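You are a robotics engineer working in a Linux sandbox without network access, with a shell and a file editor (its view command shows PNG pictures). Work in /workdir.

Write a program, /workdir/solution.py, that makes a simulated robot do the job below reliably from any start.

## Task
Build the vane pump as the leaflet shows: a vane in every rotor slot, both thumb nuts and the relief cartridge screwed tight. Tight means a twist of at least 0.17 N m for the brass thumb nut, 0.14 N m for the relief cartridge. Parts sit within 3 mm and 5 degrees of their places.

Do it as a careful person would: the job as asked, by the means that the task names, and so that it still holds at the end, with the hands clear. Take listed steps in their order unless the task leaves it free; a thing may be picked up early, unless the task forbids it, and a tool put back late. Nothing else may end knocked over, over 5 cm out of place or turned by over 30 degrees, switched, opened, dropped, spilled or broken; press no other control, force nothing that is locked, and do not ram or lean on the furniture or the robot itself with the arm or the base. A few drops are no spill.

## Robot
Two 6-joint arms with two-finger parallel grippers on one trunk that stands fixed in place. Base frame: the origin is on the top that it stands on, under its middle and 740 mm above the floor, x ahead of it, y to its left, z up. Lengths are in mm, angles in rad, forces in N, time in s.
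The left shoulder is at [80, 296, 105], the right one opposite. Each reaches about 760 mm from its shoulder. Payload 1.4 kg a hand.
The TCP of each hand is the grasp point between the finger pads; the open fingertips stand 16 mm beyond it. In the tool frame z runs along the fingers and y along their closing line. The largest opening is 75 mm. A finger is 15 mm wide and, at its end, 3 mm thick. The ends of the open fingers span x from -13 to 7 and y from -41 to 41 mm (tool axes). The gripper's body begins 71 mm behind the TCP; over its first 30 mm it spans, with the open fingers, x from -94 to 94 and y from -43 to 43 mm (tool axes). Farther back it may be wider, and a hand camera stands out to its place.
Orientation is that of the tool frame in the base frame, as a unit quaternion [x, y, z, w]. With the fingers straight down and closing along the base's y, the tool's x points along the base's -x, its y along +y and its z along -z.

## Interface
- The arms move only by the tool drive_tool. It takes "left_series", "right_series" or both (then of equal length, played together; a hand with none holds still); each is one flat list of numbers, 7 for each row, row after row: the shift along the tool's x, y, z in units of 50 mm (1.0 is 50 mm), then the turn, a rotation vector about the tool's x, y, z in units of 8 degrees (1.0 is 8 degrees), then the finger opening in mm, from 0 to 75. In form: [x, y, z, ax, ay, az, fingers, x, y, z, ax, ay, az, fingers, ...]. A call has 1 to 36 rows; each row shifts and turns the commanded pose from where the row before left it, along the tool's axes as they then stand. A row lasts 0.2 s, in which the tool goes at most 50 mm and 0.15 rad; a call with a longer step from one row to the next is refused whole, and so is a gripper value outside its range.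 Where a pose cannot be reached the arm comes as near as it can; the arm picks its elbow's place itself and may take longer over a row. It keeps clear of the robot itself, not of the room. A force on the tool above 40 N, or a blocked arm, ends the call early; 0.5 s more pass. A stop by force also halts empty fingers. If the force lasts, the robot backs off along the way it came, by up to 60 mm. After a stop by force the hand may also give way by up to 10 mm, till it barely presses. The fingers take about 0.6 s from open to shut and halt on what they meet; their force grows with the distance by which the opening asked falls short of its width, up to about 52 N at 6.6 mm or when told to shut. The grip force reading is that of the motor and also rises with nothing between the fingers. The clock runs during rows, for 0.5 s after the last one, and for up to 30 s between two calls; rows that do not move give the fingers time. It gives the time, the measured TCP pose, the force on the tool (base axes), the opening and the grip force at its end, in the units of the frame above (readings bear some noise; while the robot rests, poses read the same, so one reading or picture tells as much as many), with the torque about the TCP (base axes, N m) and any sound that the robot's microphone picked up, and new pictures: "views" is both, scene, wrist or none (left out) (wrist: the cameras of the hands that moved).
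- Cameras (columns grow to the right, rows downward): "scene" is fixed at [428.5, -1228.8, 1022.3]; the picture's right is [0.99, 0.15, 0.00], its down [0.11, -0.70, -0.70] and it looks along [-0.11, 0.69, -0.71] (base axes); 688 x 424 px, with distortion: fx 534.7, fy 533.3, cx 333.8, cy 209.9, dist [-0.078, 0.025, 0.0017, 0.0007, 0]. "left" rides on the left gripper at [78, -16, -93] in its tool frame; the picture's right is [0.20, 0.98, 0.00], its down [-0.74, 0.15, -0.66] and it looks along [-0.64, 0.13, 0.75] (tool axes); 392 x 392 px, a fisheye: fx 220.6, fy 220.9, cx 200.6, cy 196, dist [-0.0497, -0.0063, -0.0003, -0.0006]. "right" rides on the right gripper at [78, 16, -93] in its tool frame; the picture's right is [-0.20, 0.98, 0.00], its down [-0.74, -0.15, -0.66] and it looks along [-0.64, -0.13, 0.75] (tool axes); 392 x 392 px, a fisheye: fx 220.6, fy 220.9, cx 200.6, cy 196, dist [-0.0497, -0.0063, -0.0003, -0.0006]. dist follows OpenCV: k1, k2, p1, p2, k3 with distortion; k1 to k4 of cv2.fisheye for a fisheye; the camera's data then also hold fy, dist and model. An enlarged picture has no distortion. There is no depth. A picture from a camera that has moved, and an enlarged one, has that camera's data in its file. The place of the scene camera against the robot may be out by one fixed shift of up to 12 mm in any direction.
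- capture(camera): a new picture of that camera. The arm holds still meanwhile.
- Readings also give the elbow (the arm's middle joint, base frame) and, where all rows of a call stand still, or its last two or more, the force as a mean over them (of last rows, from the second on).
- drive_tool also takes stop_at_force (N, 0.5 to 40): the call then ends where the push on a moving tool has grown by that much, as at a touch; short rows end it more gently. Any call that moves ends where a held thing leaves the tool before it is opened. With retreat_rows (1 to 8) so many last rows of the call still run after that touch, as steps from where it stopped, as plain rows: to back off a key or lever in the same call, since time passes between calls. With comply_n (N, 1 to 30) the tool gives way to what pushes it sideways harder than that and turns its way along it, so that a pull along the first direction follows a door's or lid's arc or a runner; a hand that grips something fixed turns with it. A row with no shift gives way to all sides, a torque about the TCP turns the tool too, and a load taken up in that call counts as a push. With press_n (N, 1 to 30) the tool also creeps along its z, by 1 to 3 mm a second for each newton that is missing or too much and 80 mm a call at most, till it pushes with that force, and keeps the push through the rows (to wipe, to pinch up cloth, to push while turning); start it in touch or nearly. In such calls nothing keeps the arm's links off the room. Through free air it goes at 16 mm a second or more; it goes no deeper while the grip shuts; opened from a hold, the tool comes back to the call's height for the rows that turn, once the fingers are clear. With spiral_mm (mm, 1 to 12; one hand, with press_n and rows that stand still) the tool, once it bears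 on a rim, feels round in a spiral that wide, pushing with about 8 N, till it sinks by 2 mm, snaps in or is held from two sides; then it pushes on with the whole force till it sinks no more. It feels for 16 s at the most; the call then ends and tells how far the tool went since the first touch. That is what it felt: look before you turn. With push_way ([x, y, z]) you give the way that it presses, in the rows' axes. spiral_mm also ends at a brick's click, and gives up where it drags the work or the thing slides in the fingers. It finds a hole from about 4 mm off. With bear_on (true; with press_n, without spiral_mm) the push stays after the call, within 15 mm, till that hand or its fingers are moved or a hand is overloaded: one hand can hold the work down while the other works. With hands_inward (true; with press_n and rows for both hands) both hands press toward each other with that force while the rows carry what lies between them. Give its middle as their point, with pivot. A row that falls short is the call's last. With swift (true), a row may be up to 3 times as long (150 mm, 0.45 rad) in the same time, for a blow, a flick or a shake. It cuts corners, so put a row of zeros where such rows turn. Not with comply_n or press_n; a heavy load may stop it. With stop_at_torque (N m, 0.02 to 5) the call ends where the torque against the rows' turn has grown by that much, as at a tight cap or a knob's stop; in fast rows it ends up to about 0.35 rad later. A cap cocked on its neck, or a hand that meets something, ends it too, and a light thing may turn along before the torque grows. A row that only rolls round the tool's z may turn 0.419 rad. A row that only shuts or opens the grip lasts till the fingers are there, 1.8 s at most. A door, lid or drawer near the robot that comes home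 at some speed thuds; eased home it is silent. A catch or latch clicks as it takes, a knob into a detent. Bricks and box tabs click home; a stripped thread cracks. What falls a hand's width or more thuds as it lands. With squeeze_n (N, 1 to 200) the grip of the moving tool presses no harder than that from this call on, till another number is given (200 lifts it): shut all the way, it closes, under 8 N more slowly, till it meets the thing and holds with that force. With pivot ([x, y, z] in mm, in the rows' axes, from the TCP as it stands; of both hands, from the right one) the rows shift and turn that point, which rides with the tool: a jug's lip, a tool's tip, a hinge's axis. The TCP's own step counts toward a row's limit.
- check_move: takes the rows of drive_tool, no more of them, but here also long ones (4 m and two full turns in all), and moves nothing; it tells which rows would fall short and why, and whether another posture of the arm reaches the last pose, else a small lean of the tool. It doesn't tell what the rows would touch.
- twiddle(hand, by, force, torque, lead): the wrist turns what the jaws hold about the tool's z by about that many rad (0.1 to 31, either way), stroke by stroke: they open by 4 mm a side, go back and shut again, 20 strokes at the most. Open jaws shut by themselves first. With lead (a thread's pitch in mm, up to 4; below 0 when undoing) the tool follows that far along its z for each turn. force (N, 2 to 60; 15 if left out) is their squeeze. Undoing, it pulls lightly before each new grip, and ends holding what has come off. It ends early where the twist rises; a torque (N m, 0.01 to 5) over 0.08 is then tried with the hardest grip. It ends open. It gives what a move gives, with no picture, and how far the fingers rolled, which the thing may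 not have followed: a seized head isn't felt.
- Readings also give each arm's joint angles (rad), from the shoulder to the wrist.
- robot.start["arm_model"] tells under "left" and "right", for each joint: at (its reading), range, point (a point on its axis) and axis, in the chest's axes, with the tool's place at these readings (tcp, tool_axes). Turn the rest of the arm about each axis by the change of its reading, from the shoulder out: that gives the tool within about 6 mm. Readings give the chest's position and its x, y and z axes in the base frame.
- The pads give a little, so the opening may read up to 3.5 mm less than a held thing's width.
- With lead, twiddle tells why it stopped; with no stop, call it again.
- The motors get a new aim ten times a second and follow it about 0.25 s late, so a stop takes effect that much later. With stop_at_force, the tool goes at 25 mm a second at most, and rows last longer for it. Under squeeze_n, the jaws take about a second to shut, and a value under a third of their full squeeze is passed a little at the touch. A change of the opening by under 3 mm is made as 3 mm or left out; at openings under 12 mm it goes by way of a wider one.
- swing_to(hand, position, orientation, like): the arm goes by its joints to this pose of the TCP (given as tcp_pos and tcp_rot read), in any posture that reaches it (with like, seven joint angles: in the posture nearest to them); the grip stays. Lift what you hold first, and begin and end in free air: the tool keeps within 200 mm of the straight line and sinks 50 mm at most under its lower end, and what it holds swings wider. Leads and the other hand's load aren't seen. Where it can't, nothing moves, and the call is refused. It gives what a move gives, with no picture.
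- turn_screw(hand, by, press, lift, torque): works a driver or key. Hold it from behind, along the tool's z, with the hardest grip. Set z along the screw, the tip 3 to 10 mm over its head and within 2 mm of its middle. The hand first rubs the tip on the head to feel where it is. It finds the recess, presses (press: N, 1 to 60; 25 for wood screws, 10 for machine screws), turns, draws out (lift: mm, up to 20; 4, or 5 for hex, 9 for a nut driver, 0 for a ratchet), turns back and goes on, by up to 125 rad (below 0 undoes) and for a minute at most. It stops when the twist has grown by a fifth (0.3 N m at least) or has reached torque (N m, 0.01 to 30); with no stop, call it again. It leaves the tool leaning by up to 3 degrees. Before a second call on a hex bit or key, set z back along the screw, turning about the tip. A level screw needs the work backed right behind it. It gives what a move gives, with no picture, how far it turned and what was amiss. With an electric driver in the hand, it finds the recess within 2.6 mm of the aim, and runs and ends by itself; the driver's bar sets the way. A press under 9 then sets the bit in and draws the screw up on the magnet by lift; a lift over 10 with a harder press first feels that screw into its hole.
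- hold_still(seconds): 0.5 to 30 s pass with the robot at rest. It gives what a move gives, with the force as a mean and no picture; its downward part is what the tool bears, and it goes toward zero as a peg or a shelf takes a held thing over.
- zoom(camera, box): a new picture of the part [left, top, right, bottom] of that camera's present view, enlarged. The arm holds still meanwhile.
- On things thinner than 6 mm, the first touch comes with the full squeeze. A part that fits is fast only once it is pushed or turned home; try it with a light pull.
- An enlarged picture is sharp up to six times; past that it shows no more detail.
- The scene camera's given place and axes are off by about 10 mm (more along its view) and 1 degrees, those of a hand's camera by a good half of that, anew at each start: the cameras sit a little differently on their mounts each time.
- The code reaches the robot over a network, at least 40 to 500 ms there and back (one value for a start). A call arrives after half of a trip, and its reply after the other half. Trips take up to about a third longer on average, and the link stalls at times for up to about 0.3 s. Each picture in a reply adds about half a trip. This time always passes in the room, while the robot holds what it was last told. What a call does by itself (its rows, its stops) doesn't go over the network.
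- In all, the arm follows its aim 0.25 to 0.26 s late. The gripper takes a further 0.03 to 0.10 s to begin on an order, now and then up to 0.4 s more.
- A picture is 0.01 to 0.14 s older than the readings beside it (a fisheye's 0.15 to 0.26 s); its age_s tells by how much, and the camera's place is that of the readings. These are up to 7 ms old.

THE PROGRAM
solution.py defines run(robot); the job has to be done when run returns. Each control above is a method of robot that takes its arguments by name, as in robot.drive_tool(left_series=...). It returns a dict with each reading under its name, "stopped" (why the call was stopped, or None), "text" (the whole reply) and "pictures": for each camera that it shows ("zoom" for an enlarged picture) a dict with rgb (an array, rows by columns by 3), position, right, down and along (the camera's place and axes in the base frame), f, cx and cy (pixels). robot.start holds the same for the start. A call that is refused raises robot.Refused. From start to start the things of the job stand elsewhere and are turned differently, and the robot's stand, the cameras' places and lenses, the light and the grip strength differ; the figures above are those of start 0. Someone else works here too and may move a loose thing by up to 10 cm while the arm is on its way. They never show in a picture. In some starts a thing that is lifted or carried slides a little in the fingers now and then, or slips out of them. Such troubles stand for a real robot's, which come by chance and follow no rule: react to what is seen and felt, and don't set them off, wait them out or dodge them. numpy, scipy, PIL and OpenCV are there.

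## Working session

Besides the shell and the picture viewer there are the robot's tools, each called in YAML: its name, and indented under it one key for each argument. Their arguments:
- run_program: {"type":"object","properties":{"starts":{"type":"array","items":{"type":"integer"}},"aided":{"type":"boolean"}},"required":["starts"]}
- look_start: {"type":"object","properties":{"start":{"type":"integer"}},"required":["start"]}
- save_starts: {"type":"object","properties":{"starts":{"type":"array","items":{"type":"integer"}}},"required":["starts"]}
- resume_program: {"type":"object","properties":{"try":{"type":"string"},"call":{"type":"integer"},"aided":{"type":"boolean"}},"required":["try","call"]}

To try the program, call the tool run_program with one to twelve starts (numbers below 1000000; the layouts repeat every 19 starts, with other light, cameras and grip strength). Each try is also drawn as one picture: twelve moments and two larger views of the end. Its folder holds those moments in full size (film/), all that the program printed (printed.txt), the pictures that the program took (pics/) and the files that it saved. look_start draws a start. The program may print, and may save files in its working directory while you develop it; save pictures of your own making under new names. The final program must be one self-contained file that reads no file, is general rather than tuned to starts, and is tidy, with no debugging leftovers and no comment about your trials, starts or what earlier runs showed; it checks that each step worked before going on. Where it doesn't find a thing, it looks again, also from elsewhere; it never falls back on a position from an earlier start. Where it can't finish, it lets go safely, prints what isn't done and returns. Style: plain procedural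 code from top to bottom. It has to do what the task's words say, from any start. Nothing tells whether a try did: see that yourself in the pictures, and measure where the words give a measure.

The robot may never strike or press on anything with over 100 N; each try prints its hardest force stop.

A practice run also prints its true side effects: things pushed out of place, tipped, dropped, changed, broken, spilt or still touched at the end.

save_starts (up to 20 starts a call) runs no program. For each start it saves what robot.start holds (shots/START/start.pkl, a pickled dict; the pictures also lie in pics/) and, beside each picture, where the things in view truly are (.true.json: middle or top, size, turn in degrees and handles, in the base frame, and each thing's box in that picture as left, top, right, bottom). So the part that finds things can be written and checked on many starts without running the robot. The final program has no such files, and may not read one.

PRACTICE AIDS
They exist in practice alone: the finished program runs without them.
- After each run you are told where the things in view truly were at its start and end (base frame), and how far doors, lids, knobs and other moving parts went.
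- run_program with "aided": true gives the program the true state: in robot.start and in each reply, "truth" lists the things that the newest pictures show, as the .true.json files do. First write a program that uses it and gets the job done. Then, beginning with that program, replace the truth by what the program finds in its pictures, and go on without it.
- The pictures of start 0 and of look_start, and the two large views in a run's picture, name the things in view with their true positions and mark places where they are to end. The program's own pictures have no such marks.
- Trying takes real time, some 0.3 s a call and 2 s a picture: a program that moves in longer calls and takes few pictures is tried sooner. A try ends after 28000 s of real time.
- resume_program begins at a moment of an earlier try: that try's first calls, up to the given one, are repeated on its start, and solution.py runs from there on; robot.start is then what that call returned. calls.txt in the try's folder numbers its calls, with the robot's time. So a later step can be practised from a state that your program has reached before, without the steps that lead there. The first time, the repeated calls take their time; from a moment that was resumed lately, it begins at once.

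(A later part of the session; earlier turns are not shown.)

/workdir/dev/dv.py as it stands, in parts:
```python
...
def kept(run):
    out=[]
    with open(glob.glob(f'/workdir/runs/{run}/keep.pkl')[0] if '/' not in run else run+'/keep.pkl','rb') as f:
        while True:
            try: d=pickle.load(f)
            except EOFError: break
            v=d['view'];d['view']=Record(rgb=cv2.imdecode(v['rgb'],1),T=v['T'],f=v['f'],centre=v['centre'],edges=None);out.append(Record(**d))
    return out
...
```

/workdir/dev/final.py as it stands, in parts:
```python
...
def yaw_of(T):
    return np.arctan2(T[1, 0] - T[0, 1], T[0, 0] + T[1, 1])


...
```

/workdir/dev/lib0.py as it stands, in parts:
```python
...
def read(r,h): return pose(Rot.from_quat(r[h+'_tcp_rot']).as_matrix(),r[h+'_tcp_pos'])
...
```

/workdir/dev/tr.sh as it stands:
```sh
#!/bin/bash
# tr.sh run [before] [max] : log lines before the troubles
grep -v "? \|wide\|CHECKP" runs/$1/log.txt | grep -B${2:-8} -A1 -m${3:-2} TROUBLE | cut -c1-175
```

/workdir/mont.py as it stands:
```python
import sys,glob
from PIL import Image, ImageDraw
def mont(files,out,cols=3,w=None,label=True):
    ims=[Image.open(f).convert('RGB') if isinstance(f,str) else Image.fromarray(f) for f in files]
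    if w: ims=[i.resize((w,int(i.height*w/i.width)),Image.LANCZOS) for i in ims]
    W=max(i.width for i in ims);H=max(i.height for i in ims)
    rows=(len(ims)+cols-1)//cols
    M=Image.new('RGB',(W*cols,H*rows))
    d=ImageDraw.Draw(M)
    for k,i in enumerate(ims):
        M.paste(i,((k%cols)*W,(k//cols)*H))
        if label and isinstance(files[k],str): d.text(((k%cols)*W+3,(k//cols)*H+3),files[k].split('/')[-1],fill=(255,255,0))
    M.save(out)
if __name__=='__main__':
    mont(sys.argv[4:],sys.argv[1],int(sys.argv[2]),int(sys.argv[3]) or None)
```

View /workdir/v/a.png

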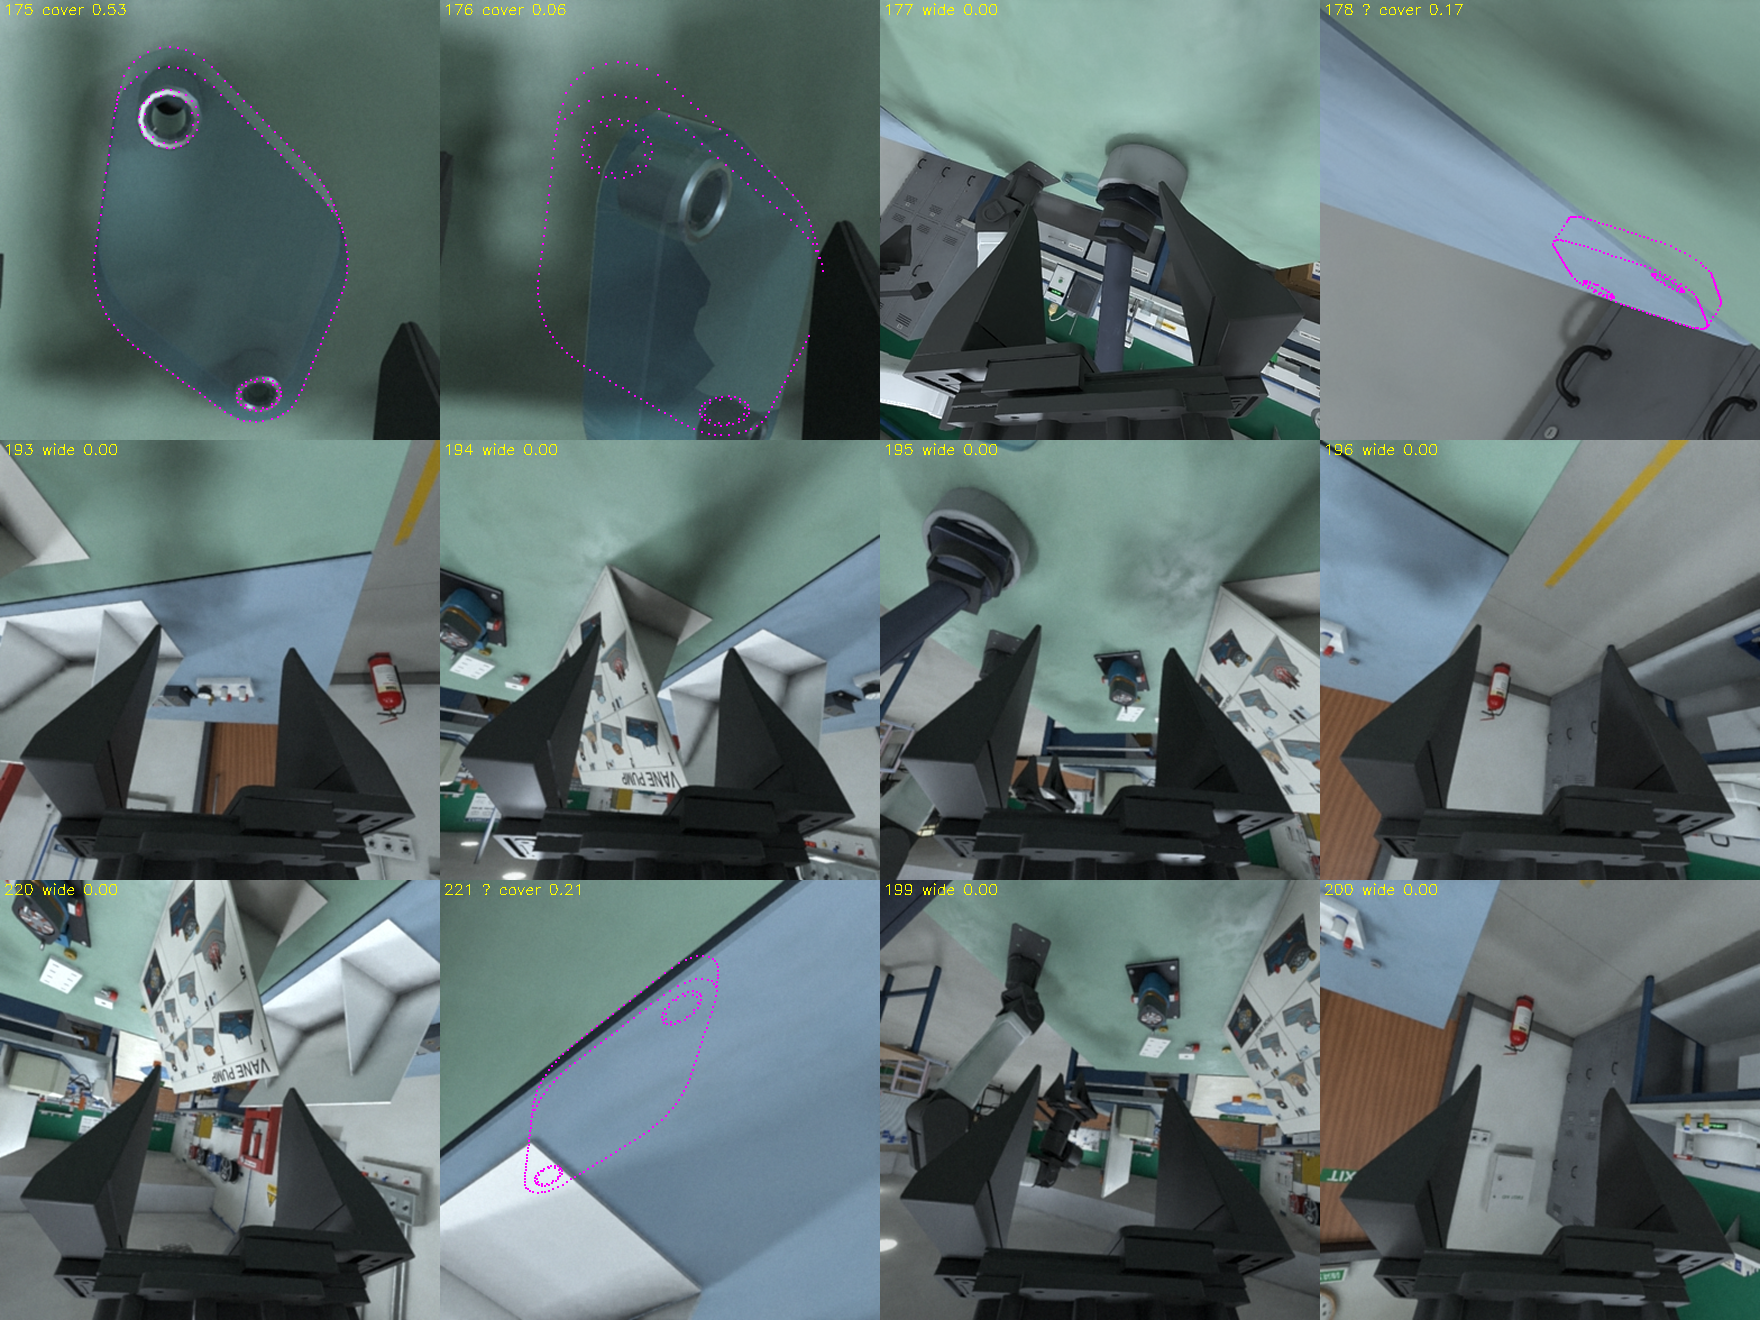

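```bash
cd /workdir; cat dev/rec.py; python dev/rec.py 038_start136 725 795 | cut -c1-260; sed -n '1,400p' runs/038_start136/calls.txt >/dev/null; awk '$2>755 && $2<770' runs/038_start136/calls.txt | cut -c1-250 | head; head -3 runs/038_start136/calls.txt | cut -c1-200
```

```text
# rec.py run t0 t1 : commanded and reached joints
exec(open('/workdir/dev/dv.py').read())
np.set_printoptions(precision=3,suppress=True,linewidth=200)
for r in load(sys.argv[1])['rec']:
    if float(sys.argv[2])<=r['clock']<=float(sys.argv[3]):
        arm=Record(base=np.array([60,300*(1 if r['h']=='left' else -1),105.]))
        print('%.1f'%r['clock'],r['h'][0],len(r['aims']),r['r1'],'lag',((r['aims'][-1]-r['r1'])*1000).round().astype(int),'tcp',tool_pose(arm,r['r1'])[:3,3].round(1),r['F'],r['o'] or '')
731.0 l 33 [ 0.505 -0.41   1.825  1.39   0.017  0.011] lag [  2   7 -19 -14   5  -4] tcp [221.1 391.6 203.2] [-1.6, -1.9, -3.5] 
762.1 l 59 [-2.039 -0.278  2.296  1.095 -0.011 -0.838] lag [  7   5  11 -13 -13  13] tcp [ 10.  132.5  65.8] [-0.5, -1.0, 2.3] 
763.7 l 3 [-2.027 -0.257  2.363  1.001 -0.021 -0.828] lag [  8  16   9 -12 -15   2] tcp [  9.9 132.3  45.1] [-0.1, -0.5, 2.1] 
765.1 l 4 [-2.034 -0.225  2.423  0.912 -0.009 -0.826] lag [ -4  14  14 -14 -27   4] tcp [ 10.5 131.7  25.8] [0.8, -0.7, 1.4] 
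769.2 l 6 [-2.036 -0.277  2.312  1.066 -0.021 -0.823] lag [ -3 -15 -16  11  -8   9] tcp [  7.8 132.   60.9] [1.8, -1.4, -2.9] 
784.2 l 36 [ 0.499 -0.415  1.823  1.38   0.007  0.023] lag [  8   7 -18  15 -13  11] tcp [224.5 389.8 204.9] [-1.8, -1.9, -4.0] 
792.5 r 24 [ 1.367 -0.865  2.459  0.867  0.197  1.041] lag [  5  -2  13 -15  11   9] tcp [ 105.6 -103.2  126.4] [1.2, 0.7, 3.3] 
661 755.3 s drive_tool
662 762.1 s drive_tool
663 762.1 s zoom
664 763.7 s drive_tool
665 765.1 s drive_tool
666 765.2 s zoom
667 766.3 s swing_to
668 767.4 s hold_still
669 769.2 s drive_tool
1 1.4 s drive_tool
2 3.6 s drive_tool
3 5.2 s drive_tool
```

```bash
cd /workdir; awk '/STEP 13/,/STEP 14/' runs/038_start140/log.txt | grep -v "SHORT\|ANCHOR" | cut -c1-200 | head -50; python dev/rec.py 038_start140 580 602 | cut -c1-260
```

```text
 570.0 STEP 13 stack ['cover', 76.0]
 582.7 #158 cover r f948 score 0.63 len 1141 [-4.54  4.99  6.36  1.35  0.41  2.59]
 582.7 plan cover tilt 0.0 [ 1.41  0.83  1.01  1.28  0.02 -0.88] [ 0.29  0.11  1.8   1.24 -0.   -1.09]
 594.7 #159 cover r f558 score 0.66 len 1510 [-0.86 -1.19  0.63  0.2  -0.06 -0.76]
 598.5 #160 cover r f554 score 0.58 len 1744 [ 1.34  0.07 -0.33 -0.15  0.04  0.24]
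 617.4 TROUBLE the fingers did not get round the cover
 617.4     pick:99 < fetch:135 < fit_part:193 < stack:210 < attempt:49
 647.9 #161 pump l f484 score 0.42 len 2918 [ 17.4  -17.09  24.71  -1.22  -4.48  -1.37]
 653.8 #162 pump l f477 score 0.53 len 4081 [-4.62  1.66 -3.75  0.37  1.37  0.36]
 663.8 #163 pump l f468 score 0.44 len 4129 [ 3.68 -2.25  5.62  0.16  0.49 -0.42]
 668.5 #164 pump l f441 score 0.54 len 3445 [-1.62 -2.86 -0.73 -0.62  0.83  0.27]
 674.0 #165 pump l f452 score 0.53 len 4040 [-2.58  2.68 -1.56  0.5   0.71  0.13]
 685.7 #166 pump l f445 score 0.47 len 4454 [-0.93  0.2   1.83  0.42  0.52 -0.37]
 693.8 #167 cover l f655 score 0.69 len 1326 [11.35 -0.32 -5.5   0.01 -0.63 -1.42]
 693.8 relay cover left tilt 0.0 60 [-1.6  -0.24  2.48  0.91 -0.01 -1.05] [170.73 -19.56   0.  ]
 707.0 #168 cover l f541 score 0.65 len 1574 [-1.23 -2.07  1.59 -1.11 -0.44 -1.11]
 709.9 #169 cover l f507 score 0.61 len 1796 [-0.17  0.1   0.88  0.56  0.5   0.77]
 713.7 picked cover miss 0.4 [ 0.36 -0.61  1.18  0.01  0.   -0.  ] width 58.7 55.0
 716.4 #170 held cover l f494 score 0.61 len 1676 [ 0.53 -0.02  0.58 -0.39 -0.1  -0.09]
 724.4 #171 held cover l f491 score 0.68 len 1663 [ 0.   -0.   -0.11 -0.02 -0.09 -0.  ]
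 727.6 dip 7.801361827376343 3.960082001653749 [-0.8, 4.2, 2.1]
 729.0 dip 3.960082001653749 3.6498002283650592 [-0.3, 2.5, 3.1]
 730.3 dip 3.6498002283650592 3.5478081053436767 [-1.2, 2.8, 4.1]
 730.3 set down [-1.45  1.09  3.55  0.01 -0.   -0.  ]
 749.4 #172 cover r f578 score 0.63 len 1171 [ 2.34  1.63 -1.9   1.07 -0.1   0.52]
 749.4 plan cover tilt 0.0 [ 1.16  0.3   1.86  0.96  0.02 -0.36] [ 0.27  0.11  1.81  1.24 -0.   -1.06]
 753.5 #173 cover r f580 score 0.66 len 1550 [ 0.93  0.21  0.02 -0.69  0.21 -0.41]
 756.5 #174 cover r f546 score 0.58 len 1777 [-0.11  0.24 -0.92  0.07 -0.04  0.53]
 764.2 picked cover miss 0.9 [-0.45  0.61 -0.27 -0.   -0.    0.  ] width 58.7 54.7
 766.9 #175 held cover r f531 score 0.61 len 1657 [-0.03 -0.03 -0.01 -0.03  0.01 -0.04]
 772.6 #176 held cover r f531 score 0.53 len 1659 [-0.03 -0.01  0.14 -0.02 -0.06 -0.1 ]
 772.6 #177 pump r f393 score 0.53 len 3453 [ 0.87 -0.13 -1.67 -0.07  0.22  0.05]
 776.8 lined miss 1.0 [-0.47 -0.24 22.34  0.01 -0.01  0.  ] moved 21.0
 776.8 #178 held cover r f531 score 0.54 len 1659 [-0.03  0.01  0.06  0.   -0.03 -0.05]
 776.8 #179 pump r f379 score 0.50 len 3670 [ 1.55  0.73 -1.6  -0.08  0.09 -0.1 ]
 778.7 lined miss 0.7 [-0.34  0.18 23.55  0.01 -0.01  0.  ] moved 2.2
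 778.7 #180 held cover r f530 score 0.54 len 1656 [ 0.03  0.   -0.02 -0.01 -0.02 -0.03]
 778.7 #181 pump r f380 score 0.50 len 3681 [ 1.13  0.19 -1.81 -0.12  0.19  0.18]
 782.4 lined miss 0.6 [-0.3  -0.08 23.21  0.01 -0.01  0.  ] moved 0.9
 783.7 dipped [-0.65 -0.8  12.4  -0.03  0.01  0.  ] entry 19.599999999999994 [-2.1, -0.8, 0.5]
 785.1 lowered [-0.58  0.06 -0.01 -0.01  0.    0.  ] [2.2, 1.3, 7.5]
 788.7 #182 pump r f392 score 0.52 len 3977 [ 0.83 -1.2  -1.46 -0.23  0.12 -0.02]
 788.7 #183 seated cover r f535 score 0.53 len 1457 [ 0.41  1.76  0.19 -0.27 -0.05  0.18]
 788.7 CHECKPOINT s14 call 759
 788.7 STEP 14 fit_nut [-40.0]
582.7 r 26 [1.341 0.147 1.493 1.199 0.004 1.736] lag [  2   3 -21  -7   8  13] tcp [189.7  66.  181.9] [0.3, -2.9, -3.9] 
594.7 r 30 [ 1.415  0.845  0.838  1.414 -0.019 -0.892] lag [  5  23 -13   7   7 -11] tcp [ 99.2 150.1  70.6] [-1.4, -7.7, -1.9] 
596.4 r 4 [ 1.41   0.826  0.991  1.292 -0.024 -0.902] lag [ -3 -24   1  -6 -10 -13] tcp [101.5 146.   40.7] [1.6, 8.5, 0.4] 
597.4 r 4 [ 1.412  0.821  1.042  1.245 -0.026 -0.904] lag [  9  19  26 -37  -8 -13] tcp [100.8 145.2  29.8] [0.1, 4.0, -0.8] 
599.6 r 2 [ 1.412  0.821  1.042  1.245 -0.026 -0.904] lag [  2  32   0 -30 -13  19] tcp [100.8 145.2  29.8] [-0.1, 4.2, 0.3] 
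601.5 r 2 [ 1.412  0.823  1.039  1.248 -0.026 -0.904] lag [  2  34   2 -35 -15  22] tcp [100.8 145.   29.7] [1.0, 3.7, 0.1] 
```

```bash
cd /workdir; cat > dev/t30.py <<'E'
exec(open('/workdir/dev/dv.py').read())
K={k.n:k for k in kept(sys.argv[1])}
for n in map(int,sys.argv[3:]):
    k=K[n];tr=k.truth
    tr=tr.get('things') if isinstance(tr,dict) else tr
    print(n,k.clock,k.tag,k.T[:3,3].round(1),round(yaw_of(k.T)/DEG),'hand',k.hand[:3,3].round(1),round(yaw_of(k.hand@DOWN)/DEG),'w',k.width,[(t['centre'],t['yaw'],t['tilt']) for t in tr or [] if sys.argv[2] in t['name']])
E
python dev/t30.py 038_start136 cover 162 163 166 167 174 175 176 177 195; ls runs/038_start136/pics | tail -3; ls runs/038_start136/pics | grep -n "66[0-9]"
```

```text
162 604.9 cover [74.  95.   8.4] 48 hand [170.7  19.1 188.8] 180 w 12.9 [([76.0, 95.0, 6.0], 48.0, 0)]
163 619.9 cover [64.3 90.2  8.8] 51 hand [82.6 99.8 71.5] 37 w 73.6 [([11.0, 127.0, 6.0], 45.0, 0)]
166 637.6 ? cover [  2.5 131.2   9.8] 45 hand [160.7  24.9 176.5] -180 w 73.6 [([4.0, 130.0, 6.0], 45.0, 0)]
167 650.7 cover [ 7.2 99.5 -1.6] 46 hand [  12.8 -128.2  180.3] 98 w 73.6 [([4.0, 130.0, 6.0], 45.0, 0)]
174 721.7 cover [  7.9 128.    6.1] 42 hand [-10.7 176.6 100.2] -65 w 75.0 [([4.0, 130.0, 6.0], 45.0, 0)]
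175 762.1 cover [  9.7 129.2   2.7] 43 hand [ 22.9 139.5  64.2] -166 w 75.0 [([4.0, 130.0, 6.0], 45.0, 0)]
176 765.1 cover [  7.7 123.    0.8] 45 hand [ 23.6 139.   24. ] -165 w 75.0 [([4.0, 128.0, 17.0], 45.0, 22)]
177 792.5 wide [0. 0. 0.] 0 hand [111.2 -95.8 128.5] 143 w 73.6 [([3.0, 130.0, 6.0], 43.0, 0)]
195 849.1 wide [0. 0. 0.] 0 hand [116.9 128.1 200.1] -75 w 75.0 [([3.0, 130.0, 6.0], 43.0, 0)]
958_zoom.png
960_zoom.json
960_zoom.png
```

```bash
cd /workdir; dev/tr.sh 038_start135 14 4; echo; dev/tr.sh 038_start143 6 1; echo;  dev/tr.sh 038_start148 10 1; echo; dev/tr.sh 038_start144 6 1
```

```text
 353.8 lined miss 1.0 [ 0.04 -0.19 24.88  0.   -0.   -0.  ] moved 18.0
 353.8 #64 held rotor r f879 score 0.54 len 5036 [ 0.02 -0.02 -0.08 -0.01  0.   -0.  ]
 353.8 #65 pump r f287 score 0.46 len 4835 [-0.98  0.81 -0.16  0.06 -0.01  0.23]
 358.7 lined miss 0.8 [ 0.22 -0.16 25.5   0.   -0.   -0.  ] moved 1.0
 360.5 dipped [-1.19 -0.94 14.95 -0.02  0.03 -0.  ] entry 22.200000000000003 [-3.4, -1.9, -1.9]
 362.1 lowered [-0.04  0.17 -0.3  -0.01  0.01  0.  ] [3.6, 2.3, 5.3]
 367.0 #66 pump r f302 score 0.47 len 4854 [-2.08 -0.33 -0.04 -0.06  0.01  0.27]
 367.0 #67 seated rotor r f833 score 0.54 len 4351 [-0.24 -0.32 -0.04 -0.06  0.02  0.28]
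 367.0 STEP 4 stack ['cam ring', 52.0]
 373.9 #68 cam ring r f527 score 0.49 len 2261 [ 1.07  1.92  0.07 -0.2   0.26  0.55]
 373.9 plan cam ring tilt 0.0 [ 0.34  0.7   1.27  1.18 -0.   -0.18] [0.62 0.14 1.85 1.15 0.   0.56]
 379.6 #69 cam ring r f576 score 0.53 len 3617 [-0.31  0.29 -0.21 -0.02  0.25  0.29]
 383.8 #70 cam ring r f525 score 0.48 len 3786 [ 0.94  0.81 -0.28  0.01  0.04 -0.33]
 387.8 picked cam ring miss 0.6 [-0.18  0.1   0.27 -0.   -0.01 -0.01] width 59.4 51.8
 394.7 TROUBLE the right arm was stopped: stopped in row 5 (right hand): the held thing left the tool; the commanded pose is now the measured one
 394.7     send:162 < send:34 < follow:208 < line:251 < pick:111 < fetch:135 < fit_part:193 < stack:210 < attempt:49
--
1188.5 #199 thumb nut r f1462 score 0.54 len 3183 [-0.1   0.11 -1.22  0.05  0.11  6.73]
1202.7 stroke True 2.2422825332879626 [0.11, -0.21, 0.07] [4.1, 0.8, 1.6]
1216.9 #200 thumb nut r f1462 score 0.54 len 3273 [ 0.1  -0.1  -0.22 -0.07 -0.1  -8.96]
1234.7 stroke True 2.027110770859622 [-0.02, -0.03, 0.08] [4.8, 2.0, 1.0]
1248.9 #201 thumb nut r f1462 score 0.54 len 3182 [-0.35  0.18 -0.84  0.05  0.02 -7.99]
1267.7 stroke True 1.1910743833496014 [0.14, -0.24, 0.07] [4.0, 0.1, 1.0]
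1281.9 #202 thumb nut r f1462 score 0.54 len 3249 [ 0.48 -0.13 -0.83  0.01 -0.01 -7.39]
1293.4 stroke stopped the right arm was stopped: stopped in row 12 (right hand): the torque grew by the amount asked; the commanded pose is now the measured one [-0.01, 0.01, 
1300.8 #203 thumb nut r f1462 score 0.55 len 3216 [ 0.98  0.17  0.49  0.18  0.18 -1.54]
1333.7 tighten 0.05333333333333334 [0.16 0.13 0.13 0.17 0.16 0.19 0.21 0.23 0.26 0.21 0.22 0.29 0.29 0.29 0.3  0.32 0.34 0.34 0.38]
1340.7 #204 pump r f319 score 0.47 len 4502 [ 0.5   1.4  -0.24 -0.22  0.36  0.25]
1340.7 #205 seated thumb nut r f1462 score 0.50 len 2875 [0.09 0.21 0.62 0.19 0.09 1.62]
1340.7 STEP 15 fit_nut [40.0]
1346.6 #206 thumb nut r f915 score 0.02 len 734 [29.96  6.88 -0.5  -0.1   0.02 -0.53]
1346.6 TROUBLE the thumb nut is not where it was
1346.6     approach:44 < fetch:131 < start_nut:126 < fit_nut:147 < attempt:49
--
2043.6 #287 pump r f311 score 0.48 len 2328 [-1.63  1.29 -1.61 -0.29 -0.35  0.09]
2051.6 lined miss 1.1 [19.19  0.65 -0.29  0.   -0.    0.01] moved 15.0
2051.6 #288 held relief cartridge r f1325 score 0.62 len 2310 [-0.01 -0.   -0.   -0.02 -0.    0.01]
2051.6 #289 pump r f291 score 0.48 len 2326 [-1.64  0.85 -1.64 -0.52 -0.36  0.05]
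2051.6 lined miss 1.0 [19.21  0.42 -0.27  0.   -0.    0.01] moved 0.0
2055.8 dipped [13.64 -0.05 -0.1  -0.01 -0.03 -0.02] entry 14.7 [-2.4, 1.3, 3.5]
2059.1 #290 held relief cartridge r f1325 score 0.62 len 2310 [ 0.01 -0.    0.   -0.02  0.    0.  ]
2059.1 #291 pump r f310 score 0.47 len 2303 [-1.54  1.32 -1.96 -0.6  -0.34 -0.07]
2068.4 lined miss 0.2 [18.06  0.58  0.06  0.    0.    0.01] moved 14.8
2068.4 #292 held relief cartridge r f1325 score 0.64 len 2310 [-0.    0.   -0.   -0.01 -0.01  0.  ]
2068.4 #293 pump r f287 score 0.49 len 2329 [-1.67  1.09 -1.63 -0.4  -0.35  0.03]
2068.4 lined miss 0.5 [17.71  0.25  0.19 -0.    0.    0.01] moved 0.0
2072.8 dipped [12.88 -0.4  -0.3  -0.   -0.02 -0.02] entry 14.7 [-2.7, 0.2, 3.4]
2074.5 lowered [12.24 -1.33  0.69 -0.02 -0.05 -0.05] [-4.5, -1.5, 5.9]
2076.2 TROUBLE the relief cartridge does not go into its place
2076.2     fit_part:204 < fit_cartridge:154 < attempt:49
--
2203.9 #318 held relief cartridge r f1317 score 0.62 len 2369 [-0.   -0.    0.    0.02  0.03  0.01]
2203.9 #319 pump r f311 score 0.49 len 2241 [-1.01  1.74 -1.2  -0.23 -0.28 -0.09]
2214.7 lined miss 0.7 [18.51  0.48  0.09  0.   -0.    0.  ] moved 14.0
2214.7 #320 held relief cartridge r f1317 score 0.63 len 2369 [ 0.01 -0.    0.    0.03 -0.01 -0.  ]
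2214.7 #321 pump r f291 score 0.50 len 2264 [-0.94  1.23 -0.84 -0.23 -0.2  -0.04]
2214.7 lined miss 0.6 [18.28  0.04 -0.08  0.   -0.    0.  ] moved 0.0
2218.7 dipped [13.34 -0.16 -0.67 -0.   -0.02 -0.03] entry 14.7 [-2.6, 0.5, 3.0]
2221.9 #322 held relief cartridge r f1317 score 0.62 len 2369 [ 0.   -0.    0.    0.02  0.    0.  ]
2221.9 #323 pump r f312 score 0.51 len 2233 [-1.33  1.36 -1.4  -0.54 -0.3  -0.21]
2230.0 lined miss 0.8 [19.1   0.72 -0.22 -0.   -0.    0.01] moved 16.8
2230.0 #324 held relief cartridge r f1317 score 0.62 len 2369 [-0.01  0.   -0.    0.02  0.   -0.  ]
2230.0 #325 pump r f292 score 0.50 len 2272 [-1.24  1.16 -0.82 -0.2  -0.22 -0.12]
2230.0 lined miss 0.7 [18.64  0.27 -0.41 -0.01  0.    0.  ] moved 0.0
2234.0 dipped [13.54 -0.1  -0.8  -0.01 -0.02 -0.02] entry 14.7 [-2.8, 0.5, 3.9]
2235.7 TROUBLE the relief cartridge does not go into its place
2235.7     fit_part:204 < fit_cartridge:154 < attempt:49

 735.6 #178 seated cover r f618 score 0.58 len 1565 [ 0.6  -0.06  0.68 -0.47 -0.01  0.41]
 735.6 STEP 14 fit_nut [-40.0]
 742.8 #179 thumb nut r f995 score 0.40 len 1329 [ 0.84  1.9  -0.91  0.21  0.14  1.3 ]
 742.8 plan thumb nut tilt 0.0 [-0.16  0.35  1.83  0.96  0.   -1.17] [ 0.65  0.23  1.63  1.28  0.01 -0.12]
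 749.5 #180 thumb nut r f1462 score 0.55 len 2533 [-0.9  -0.68 -0.43 -0.23  0.21 -0.06]
 752.7 #181 thumb nut r f1462 score 0.01 len 2939 [-3.71 -4.95  0.56  0.11 -0.27  1.15]
 752.7 TROUBLE the thumb nut is not where it was
 752.7     sight_or_lose:266 < pick:95 < fetch:135 < start_nut:126 < fit_nut:147 < attempt:49

 343.2 lined miss 0.5 [-0.19  0.06 27.3  -0.    0.01 -0.01] moved 3.3
 344.7 dipped [ 0.92 -0.06 15.96 -0.01 -0.03 -0.01] entry 24.0 [-3.7, -3.2, -1.9]
 348.4 #91 rotor r f1362 score 0.58 len 4138 [-1.98 -0.84 -0.21  0.05  0.11 -0.09]
 348.4 #92 seated vane r f1462 score 1.00 len 0 [ 0.   -0.    0.54  0.   -0.    0.  ]
 348.4 STEP 6 fit_vane [2]
 348.4 plan vane tilt 0.0 [-0.05  0.69  1.2   1.26 -0.01  1.02] [0.66 0.35 1.51 1.28 0.   0.13]
 358.3 #93 vane holder r f781 score 0.48 len 3209 [ 0.39  0.26  0.39 -0.38  0.34 -0.13]
 362.1 #94 vane holder r f645 score 0.49 len 3463 [-0.76 -0.46 -0.67  0.22 -0.26  0.04]
 372.4 picked vane miss 1.1 [ 1.05  2.27  3.13 -0.01 -0.    0.01] width 2.8 56.9
 375.4 #95 held vane r f1462 score 0.50 len 742 [-0.73 -0.05  2.4   0.51  2.62  0.6 ]
 375.4 TROUBLE the vane cannot be fitted as it sits in the fingers
 375.4     fit_part:197 < fit_vane:239 < attempt:49

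1646.2 dip 3.832974957283728 4.278307388110157 [-3.0, -3.1, 6.7]
1646.2 set down [0.44 0.17 4.28 0.05 0.03 0.01]
1667.3 #265 relief cartridge l f915 score 0.37 len 1611 [-1.01 -3.28  1.13  1.65 -1.8   0.28]
1667.3 plan relief cartridge tilt 44.00000000000003 [-1.21  0.24  2.03  0.3   0.54  0.67] [-1.15  0.44  1.84  1.21  0.74 -1.07]
1677.7 #266 relief cartridge l f1462 score 0.00 len 2075 [0.26 7.   1.07 0.39 0.22 1.  ]
1677.7 #267 relief cartridge l f696 score 0.03 len 741 [-22.25  15.11   5.17  -3.04   0.86   0.42]
1677.7 TROUBLE the relief cartridge is not where it was
1677.7     sight_or_lose:266 < pick:89 < fetch:135 < fit_part:193 < fit_cartridge:154 < attempt:49
```

```bash
cd /workdir; grep -v "? \|wide\|CHECKP" runs/038_start142/log.txt | grep -n "TROUBLE\|STEP" | head -30
```

```text
1:   0.0 STEP 0 ready_arms []
2:  17.0 STEP 1 look_round []
12: 126.5 STEP 2 stack ['port plate', 44.0]
31: 175.5 STEP 3 stack ['rotor', 52.0]
48: 220.1 STEP 4 stack ['cam ring', 52.0]
70: 268.6 STEP 5 fit_vane [1]
93: 327.2 STEP 6 fit_vane [2]
112: 377.9 STEP 7 fit_vane [3]
134: 428.1 STEP 8 fit_vane [4]
153: 473.0 STEP 9 fit_vane [5]
175: 524.2 STEP 10 fit_vane [6]
194: 566.4 STEP 11 fit_vane [7]
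213: 611.2 STEP 12 fit_vane [8]
288: 741.2 TROUBLE the vane does not go into its place
333: 829.8 TROUBLE the vane does not go into a pocket
369: 879.2 TROUBLE the vane does not go into a pocket
404: 937.6 STEP 13 stack ['cover', 76.0]
439:1096.3 STEP 14 fit_nut [-40.0]
483:1425.1 STEP 15 fit_nut [40.0]
528:1739.3 STEP 16 fit_cartridge []
629:2085.8 STEP 17 withdraw []
```

```bash
cd /workdir; grep -v "? \|wide\|CHECKP" runs/038_start142/log.txt | sed -n '213,245p;280,404p' | grep -v "lined\|#.* rotor\|#.* holder" | cut -c1-150
```

```text
 611.2 STEP 12 fit_vane [8]
 611.2 plan vane tilt 39.99999999999997 [-0.06  0.46  1.97  1.4  -0.18  0.22] [ 0.28 -0.08  2.33  0.66  0.67 -1.93]
 632.1 picked vane miss 0.4 [-0.27 -0.1   0.18  0.   -0.   -0.  ] width 2.8 59.9
 635.0 #163 held vane r f1462 score 0.48 len 206 [ 0.18  0.03 -0.28  0.   -0.25 -0.28]
 642.8 #164 held vane r f1462 score 0.56 len 175 [ 0.13  0.12 -1.19 -0.01  0.02  0.02]
 648.9 #166 held vane r f1462 score 0.46 len 190 [-0.02 -0.03  0.4  -0.01 -0.07  0.  ]
 656.9 #168 held vane r f1462 score 0.55 len 205 [-0.07 -0.06  0.34 -0.    0.02 -0.01]
 658.7 #170 held vane r f1462 score 0.53 len 175 [ 0.07  0.04 -0.4  -0.01 -0.04  0.01]
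 660.9 dipped [ 2.7  -0.14 23.3   0.01 -0.01  0.01] entry 24.0 [-3.8, -0.4, 2.3]
 663.4 #172 held vane r f1462 score 0.48 len 205 [-0.06 -0.02  0.41  0.    0.03 -0.  ]
 666.5 #174 held vane r f1462 score 0.52 len 206 [-0.02 -0.05  0.26 -0.01 -0.04 -0.  ]
 669.4 #176 held vane r f1462 score 0.50 len 175 [ 0.07  0.04 -0.44 -0.01 -0.05  0.01]
 673.2 #178 held vane r f1462 score 0.46 len 205 [-0.03 -0.03  0.33 -0.   -0.04  0.  ]
 675.5 dipped [ 2.53  0.25 24.24  0.01 -0.02  0.01] entry 24.0 [-4.2, -1.3, 2.8]
 678.0 #180 held vane r f1462 score 0.58 len 175 [ 0.01  0.02 -0.26  0.    0.05  0.  ]
 733.6 #202 held vane r f1462 score 0.48 len 205 [-0.04 -0.02  0.33 -0.    0.    0.  ]
 737.6 #204 held vane r f1462 score 0.53 len 177 [ 0.08  0.04 -0.43 -0.01 -0.06  0.01]
 740.0 dipped [ 3.33  0.28 23.67  0.03 -0.01  0.01] entry 24.0 [-5.3, -0.9, 3.9]
 741.2 TROUBLE the vane does not go into its place
 741.2     fit_part:204 < fit_vane:239 < attempt:49
 753.6 #206 held vane r f1462 score 0.59 len 176 [-0.07 -0.02  0.14  0.01  0.07 -0.01]
 758.0 #208 held vane r f1462 score 0.57 len 175 [ 0.06  0.05 -0.6   0.    0.05  0.  ]
 761.2 dipped [-0.56 -0.06  1.57  0.   -0.    0.01] entry 8 [-1.1, -1.4, 2.0]
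 761.2 set down [-0.97 -2.14  2.25 -0.   -0.01  0.02]
 769.5 relay vane right tilt 10.000000000000028 4 [ 0.4  -0.1   2.3   1.12  0.03 -0.15] [ 232.75 -256.97    3.87]
 787.1 picked vane miss 0.5 [ 0.52 -0.1  -0.16  0.   -0.   -0.  ] width 2.8 59.6
 789.9 #212 held vane r f1462 score 0.47 len 691 [ 0.97 -0.17  2.34 -0.55 -2.86 -0.66]
 791.9 #213 held vane r f1462 score 0.38 len 719 [ 0.   -0.03  0.02 -0.06  0.   -0.01]
 794.5 #215 held vane r f1462 score 0.37 len 678 [-0.03  0.02 -0.1  -0.   -0.05 -0.  ]
 797.2 #217 held vane r f1462 score 0.38 len 692 [ 0.03 -0.02  0.03 -0.03 -0.01  0.  ]
 804.2 #219 held vane r f1462 score 0.38 len 708 [ 0.06 -0.04  0.17 -0.1  -0.07  0.02]
 808.5 dipped [-0.56  0.22 11.2  -0.   -0.01  0.01] entry 8 [-1.4, -0.7, 10.3]
 809.7 #221 held vane r f1462 score 0.42 len 680 [-0.03  0.02 -0.13  0.01 -0.05 -0.  ]
 813.8 #223 held vane r f1462 score 0.39 len 679 [-0.01 -0.   -0.07  0.01  0.1   0.02]
 816.1 dipped [-0.54 -0.02 10.54 -0.   -0.02  0.01] entry 8 [-1.6, -0.5, 9.8]
 817.3 #225 held vane r f1462 score 0.39 len 707 [ 0.02  0.    0.14  0.01 -0.01  0.  ]
 822.4 #227 held vane r f1462 score 0.40 len 678 [-0.06  0.01 -0.2  -0.01  0.03  0.03]
 826.4 #229 held vane r f1462 score 0.43 len 678 [-0.01 -0.    0.02  0.02  0.07  0.01]
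 828.6 dipped [-1.64 -0.2  10.56 -0.   -0.    0.  ] entry 8 [-1.4, -0.2, 10.2]
 829.8 TROUBLE the vane does not go into a pocket
 829.8     set_down:239 < relay:115 < fetch:136 < fit_part:193 < fit_vane:239 < attempt:49
 836.6 #231 held vane r f1462 score 0.41 len 690 [-0.03 -0.01  0.06  0.01  0.1  -0.02]
 841.1 #233 held vane r f1462 score 0.35 len 706 [ 0.2   0.1  -2.34  0.26 -0.38 -0.1 ]
 844.2 #235 held vane r f1462 score 0.36 len 692 [-0.14 -0.05  2.32 -0.18  0.17  0.03]
 848.4 #237 held vane r f1462 score 0.35 len 708 [ 0.07 -0.05  0.17 -0.12 -0.07  0.02]
 855.8 dipped [ 0.33 -0.06  8.25 -0.   -0.02  0.  ] entry 8 [-1.0, -0.3, 2.9]
 857.0 #239 held vane r f1462 score 0.37 len 710 [ 0.04 -0.01  0.1  -0.01 -0.05  0.02]
 860.0 #241 held vane r f1462 score 0.36 len 708 [-0.02  0.01 -0.    0.01  0.1   0.  ]
 862.2 dipped [ 1.06 -0.45  3.34 -0.01 -0.02  0.  ] entry 8 [-2.4, 0.2, 3.2]
 863.6 lowered [ 0.47 -0.49  2.85 -0.01 -0.03  0.  ] [-2.1, -0.6, 7.0]
 865.0 #243 held vane r f1462 score 0.37 len 680 [ 0.1  -0.08 -2.74 -0.23 -0.33  0.07]
 867.0 #245 held vane r f1462 score 0.38 len 668 [-0.13  0.05  2.51  0.1   0.13  0.01]
 870.8 #247 held vane r f1462 score 0.35 len 668 [-0.01  0.01 -0.01  0.05  0.1   0.  ]
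 875.7 #249 held vane r f1462 score 0.38 len 667 [0.01 0.01 0.04 0.03 0.02 0.01]
 878.0 dipped [-1.66  0.3  10.35  0.   -0.01 -0.  ] entry 8 [-1.8, -0.8, 10.5]
 879.2 TROUBLE the vane does not go into a pocket
 879.2     set_down:239 < put_back:269 < free_hand:37 < attempt:48
 886.0 #251 held vane r f1462 score 0.40 len 679 [-0.04  0.    0.01  0.04  0.13 -0.01]
 891.4 #253 held vane r f1462 score 0.33 len 677 [ 0.13  0.04 -1.14  0.14 -0.24 -0.07]
 894.2 #255 held vane r f1462 score 0.39 len 678 [-0.13 -0.02  0.96 -0.07  0.34  0.02]
 896.5 dipped [ 0.35 -0.17  2.65  0.   -0.02  0.  ] entry 8 [-1.6, -0.1, 2.6]
 897.9 lowered [-0.42 -0.16  1.93  0.   -0.03  0.  ] [-3.0, -0.2, 5.9]
 897.9 set down [ 0.28 -0.08  2.56 -0.   -0.02  0.01]
 901.5 plan vane tilt 0.0 [ 0.21 -0.11  2.27  1.01 -0.    0.02] [0.84 0.32 1.6  1.22 0.   0.74]
 911.7 picked vane miss 1.0 [ 1.02 -0.54 -0.41  0.    0.    0.  ] width 2.8 60.0
 914.6 #259 held vane r f1462 score 0.49 len 853 [ 0.4  -0.08  0.79  0.06  0.37  0.23]
 919.9 #260 held vane r f1462 score 0.31 len 854 [ 0.03 -0.04  0.03 -0.11 -0.03  0.04]
 924.2 #262 held vane r f1462 score 0.36 len 854 [ 0.   -0.02  0.04 -0.05  0.04  0.04]
 927.1 #264 held vane r f1462 score 0.30 len 854 [ 0.02 -0.01  0.   -0.01 -0.03  0.02]
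 930.2 #266 held vane r f1462 score 0.32 len 854 [ 0.01 -0.    0.01  0.02 -0.01  0.03]
 932.5 dipped [ 0.37 -0.24 17.14 -0.02 -0.01  0.01] entry 24.0 [-2.3, -2.8, -0.5]
 933.9 lowered [ 0.56 -0.51 13.4  -0.03 -0.02  0.01] [-1.5, -1.5, 1.1]
 937.6 #269 seated vane r f1462 score 1.00 len 0 [ 0.  0.  0. -0. -0. -0.]
 937.6 STEP 13 stack ['cover', 76.0]
```

```bash
cd /workdir; awk '/STEP 16/,0' runs/038_start135/log.txt | grep -v "? \|wide\|CHECKP\|lined\|pump" | cut -c1-170 | head -90
```

```text
1927.9 STEP 16 fit_cartridge []
1936.4 #264 relief cartridge r f934 score 0.56 len 1709 [-3.87 -4.06  4.64  5.48 -0.17  0.34]
1936.4 plan relief cartridge tilt 35.00000000000003 [-1.27  0.1   2.17  0.37  0.36  0.56] [-0.51  0.37  2.17  1.21  0.8  -0.8 ]
1943.9 #265 relief cartridge r f1359 score 0.53 len 2584 [-0.01 -0.51 -1.39  5.43 -0.26 -0.02]
1948.4 #266 relief cartridge r f1385 score 0.54 len 2862 [ -0.9    0.56   0.85 -12.36   0.26   0.41]
1954.9 picked relief cartridge miss 0.6 [ 0.39 -0.14 -0.56 -0.   -0.    0.  ] width 24.4 51.5
1958.5 #267 held relief cartridge r f1308 score 0.54 len 2278 [-0.85  0.03  0.21  5.06 -0.04 -0.28]
1966.8 #268 held relief cartridge r f1328 score 0.62 len 2308 [ 0.31 -0.07  0.19  0.02  0.04  0.01]
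1976.0 #270 held relief cartridge r f1322 score 0.63 len 2303 [-0.23  0.06 -0.15 -0.01 -0.02  0.02]
1980.0 dipped [13.38  0.26 -0.8   0.01 -0.02 -0.02] entry 14.7 [-2.9, 1.0, 3.9]
1983.2 #272 held relief cartridge r f1328 score 0.65 len 2308 [ 0.24 -0.06  0.15 -0.    0.01 -0.02]
1993.9 #274 held relief cartridge r f1322 score 0.63 len 2303 [-0.24  0.06 -0.15 -0.02 -0.02  0.03]
1998.0 dipped [12.5   0.33 -0.06 -0.   -0.02 -0.01] entry 14.7 [-3.3, 0.7, 3.9]
1999.6 lowered [11.85 -0.62  0.38 -0.02 -0.05 -0.03] [-2.2, -0.6, 5.1]
2002.9 #276 held relief cartridge r f1328 score 0.63 len 2308 [ 0.24 -0.06  0.15 -0.02  0.04  0.  ]
2013.2 #278 held relief cartridge r f1322 score 0.63 len 2316 [-0.25  0.07 -0.16 -0.02 -0.03  0.01]
2016.7 #280 held relief cartridge r f1328 score 0.64 len 2308 [ 0.25 -0.07  0.15 -0.02  0.01  0.01]
2021.0 dipped [13.88  0.01 -0.63 -0.   -0.03 -0.02] entry 14.7 [-2.3, 1.5, 4.0]
2024.0 #282 held relief cartridge r f1322 score 0.62 len 2317 [-0.23  0.06 -0.15 -0.01 -0.01  0.01]
2033.1 #284 held relief cartridge r f1325 score 0.63 len 2310 [ 0.09 -0.03  0.07 -0.02 -0.    0.01]
2040.0 dipped [13.27 -0.02 -0.1  -0.   -0.03 -0.02] entry 14.7 [-3.6, 1.3, 4.4]
2043.6 #286 held relief cartridge r f1325 score 0.64 len 2310 [ 0.01  0.    0.   -0.02 -0.   -0.  ]
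2051.6 #288 held relief cartridge r f1325 score 0.62 len 2310 [-0.01 -0.   -0.   -0.02 -0.    0.01]
2055.8 dipped [13.64 -0.05 -0.1  -0.01 -0.03 -0.02] entry 14.7 [-2.4, 1.3, 3.5]
2059.1 #290 held relief cartridge r f1325 score 0.62 len 2310 [ 0.01 -0.    0.   -0.02  0.    0.  ]
2068.4 #292 held relief cartridge r f1325 score 0.64 len 2310 [-0.    0.   -0.   -0.01 -0.01  0.  ]
2072.8 dipped [12.88 -0.4  -0.3  -0.   -0.02 -0.02] entry 14.7 [-2.7, 0.2, 3.4]
2074.5 lowered [12.24 -1.33  0.69 -0.02 -0.05 -0.05] [-4.5, -1.5, 5.9]
2076.2 TROUBLE the relief cartridge does not go into its place
2076.2     fit_part:204 < fit_cartridge:154 < attempt:49
2090.1 #294 held relief cartridge r f1325 score 0.54 len 2309 [-0.05  0.01 -0.02 -0.02 -0.02 -0.03]
2095.1 dip 8.812057942227053 3.8965771495515007 [-2.8, 0.7, 1.0]
2097.0 dip 3.8965771495515007 0.07891049141312756 [-2.3, 1.9, 1.9]
2098.7 dip 0.07891049141312756 -0.2794384932482412 [-3.4, 0.9, 3.7]
2100.4 dip -0.2794384932482412 -0.6199317874746182 [-4.7, 1.5, 5.9]
2100.4 set down [-0.34  0.52 -0.62 -0.01 -0.02 -0.01]
2104.7 plan relief cartridge tilt 35.00000000000003 [-0.23 -0.18  2.47  0.28  0.13  0.18] [-0.49  0.36  2.17  1.2   0.8  -0.83]
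2110.4 #295 relief cartridge r f1195 score 0.54 len 2477 [-0.13 -1.    0.14  0.51  1.25 -0.11]
2114.9 #296 relief cartridge r f1395 score 0.55 len 2763 [-0.28  0.61 -0.02  0.2  -0.1   0.13]
2120.2 picked relief cartridge miss 0.8 [-0.45 -0.13 -0.18 -0.   -0.01  0.  ] width 24.4 52.1
2123.6 #297 held relief cartridge r f1317 score 0.55 len 2339 [-0.2   0.02  0.11 -3.69  0.02 -0.13]
2131.8 #298 held relief cartridge r f1317 score 0.61 len 2326 [ 0.05 -0.02  0.02 -0.02  0.01  0.06]
2141.0 #300 held relief cartridge r f1317 score 0.63 len 2332 [ 0.   -0.   -0.    0.   -0.02  0.03]
2144.8 #302 held relief cartridge r f1317 score 0.63 len 2333 [ 0.   -0.   -0.    0.   -0.01  0.02]
2148.8 dipped [12.97  0.18 -0.27 -0.01 -0.02 -0.02] entry 14.7 [-0.6, 0.7, 3.4]
2150.5 lowered [12.24 -0.62 -0.22 -0.02 -0.04 -0.04] [-2.3, -1.1, 5.3]
2153.8 #304 held relief cartridge r f1317 score 0.64 len 2346 [ 0.   -0.    0.    0.02  0.02  0.02]
2160.2 #306 held relief cartridge r f1317 score 0.62 len 2346 [-0.01  0.   -0.    0.02 -0.01  0.  ]
2164.4 dipped [12.84 -0.3  -0.48 -0.01 -0.02 -0.02] entry 14.7 [-3.1, 1.1, 4.2]
2166.1 lowered [12.09 -1.15  0.33 -0.02 -0.04 -0.04] [-2.7, -0.9, 6.1]
2169.3 #308 held relief cartridge r f1317 score 0.63 len 2347 [ 0.01 -0.    0.    0.02  0.02  0.01]
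2176.0 #310 held relief cartridge r f1317 score 0.64 len 2347 [0.   0.   0.   0.03 0.   0.01]
2181.1 #312 held relief cartridge r f1317 score 0.63 len 2347 [-0.    0.   -0.    0.01 -0.    0.  ]
2185.0 dipped [13.38  0.19 -0.76 -0.01 -0.02 -0.02] entry 14.7 [-2.6, 0.6, 4.2]
2188.3 #314 held relief cartridge r f1317 score 0.62 len 2347 [-0.   -0.   -0.    0.02  0.01  0.01]
2194.7 #316 held relief cartridge r f1317 score 0.63 len 2369 [ 0.    0.   -0.    0.02 -0.   -0.  ]
2198.7 dipped [12.75  0.04 -0.33 -0.   -0.01 -0.01] entry 14.7 [-1.5, 0.4, 4.1]
2200.5 lowered [12.3  -1.05  0.07 -0.02 -0.04 -0.04] [-2.3, -0.8, 4.8]
2203.9 #318 held relief cartridge r f1317 score 0.62 len 2369 [-0.   -0.    0.    0.02  0.03  0.01]
2214.7 #320 held relief cartridge r f1317 score 0.63 len 2369 [ 0.01 -0.    0.    0.03 -0.01 -0.  ]
2218.7 dipped [13.34 -0.16 -0.67 -0.   -0.02 -0.03] entry 14.7 [-2.6, 0.5, 3.0]
2221.9 #322 held relief cartridge r f1317 score 0.62 len 2369 [ 0.   -0.    0.    0.02  0.    0.  ]
2230.0 #324 held relief cartridge r f1317 score 0.62 len 2369 [-0.01  0.   -0.    0.02  0.   -0.  ]
2234.0 dipped [13.54 -0.1  -0.8  -0.01 -0.02 -0.02] entry 14.7 [-2.8, 0.5, 3.9]
2235.7 TROUBLE the relief cartridge does not go into its place
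2235.7     fit_part:204 < fit_cartridge:154 < attempt:49
2250.1 #326 held relief cartridge r f1317 score 0.57 len 2340 [-0.06  0.01 -0.02  0.05 -0.02 -0.03]
2255.0 dip 8.956580600304331 3.448637746603957 [-1.4, 0.4, 1.1]
2256.8 dip 3.448637746603957 -0.12041159369472965 [-5.2, 2.4, 2.1]
2258.5 dip -0.12041159369472965 -0.25123553280651656 [-6.1, 0.1, 4.6]
2260.2 dip -0.25123553280651656 -0.41746938730376293 [-4.6, 1.7, 5.2]
2260.2 set down [-2.58  1.19 -0.42 -0.   -0.03 -0.  ]
2264.8 plan relief cartridge tilt 35.00000000000003 [-0.23 -0.17  2.46  0.28  0.13  0.19] [-0.5   0.36  2.17  1.2   0.8  -0.82]
2270.6 #327 relief cartridge r f1200 score 0.54 len 2369 [ -0.04   0.56   0.2  -12.85   1.63  -0.14]
2275.1 #328 relief cartridge r f1401 score 0.55 len 2837 [  0.38  -0.87  -0.07 -13.18  -0.11   0.34]
2280.1 picked relief cartridge miss 0.9 [-1.02  0.55 -0.05 -0.   -0.01 -0.01] width 24.4 51.9
2283.5 #329 held relief cartridge r f1325 score 0.53 len 2197 [-0.66 -0.    0.43  4.25 -0.15 -0.65]
2292.1 #330 held relief cartridge r f1339 score 0.62 len 2221 [ 0.07 -0.01  0.03  0.03  0.01  0.05]
2301.6 #332 held relief cartridge r f1336 score 0.63 len 2244 [-0.15  0.04 -0.09  0.01 -0.03  0.05]
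2305.3 #334 held relief cartridge r f1339 score 0.64 len 2242 [ 0.14 -0.04  0.08 -0.    0.02  0.03]
2312.1 #336 held relief cartridge r f1336 score 0.64 len 2244 [-0.14  0.04 -0.08  0.   -0.03  0.04]
2316.6 dipped [12.61  0.49 -0.63  0.   -0.02 -0.02] entry 14.7 [-2.8, 0.7, 2.8]
2318.3 lowered [ 7.7  -1.07  0.29 -0.01 -0.04 -0.04] [-1.6, -0.7, 1.1]
2322.7 #339 seated relief cartridge r f1462 score 0.62 len 2253 [-0.73 -0.01  4.2   0.02  0.05 -0.42]
2330.6 #341 seated relief cartridge r f1216 score 0.46 len 2442 [ 0.32 -0.08  4.09  0.12 -0.09 -0.26]
2336.8 #342 relief cartridge r f1202 score 0.48 len 2832 [-0.21 -0.82  0.58 -0.22 -0.01  0.18]
2343.2 stroke False 4.660475571050775 [0.11, -0.22, 0.08] [4.0, -2.0, 0.8]
2352.4 #343 relief cartridge r f1195 score 0.48 len 2634 [ 0.14  0.42 -0.74  0.13  0.11 -5.63]
2360.4 stroke False 3.91735562887661 [0.09, -0.24, 0.07] [3.5, -1.1, -0.3]
2369.8 #344 relief cartridge r f1193 score 0.49 len 2630 [ 0.31 -0.53 -0.52 -0.14 -0.12 11.51]
```

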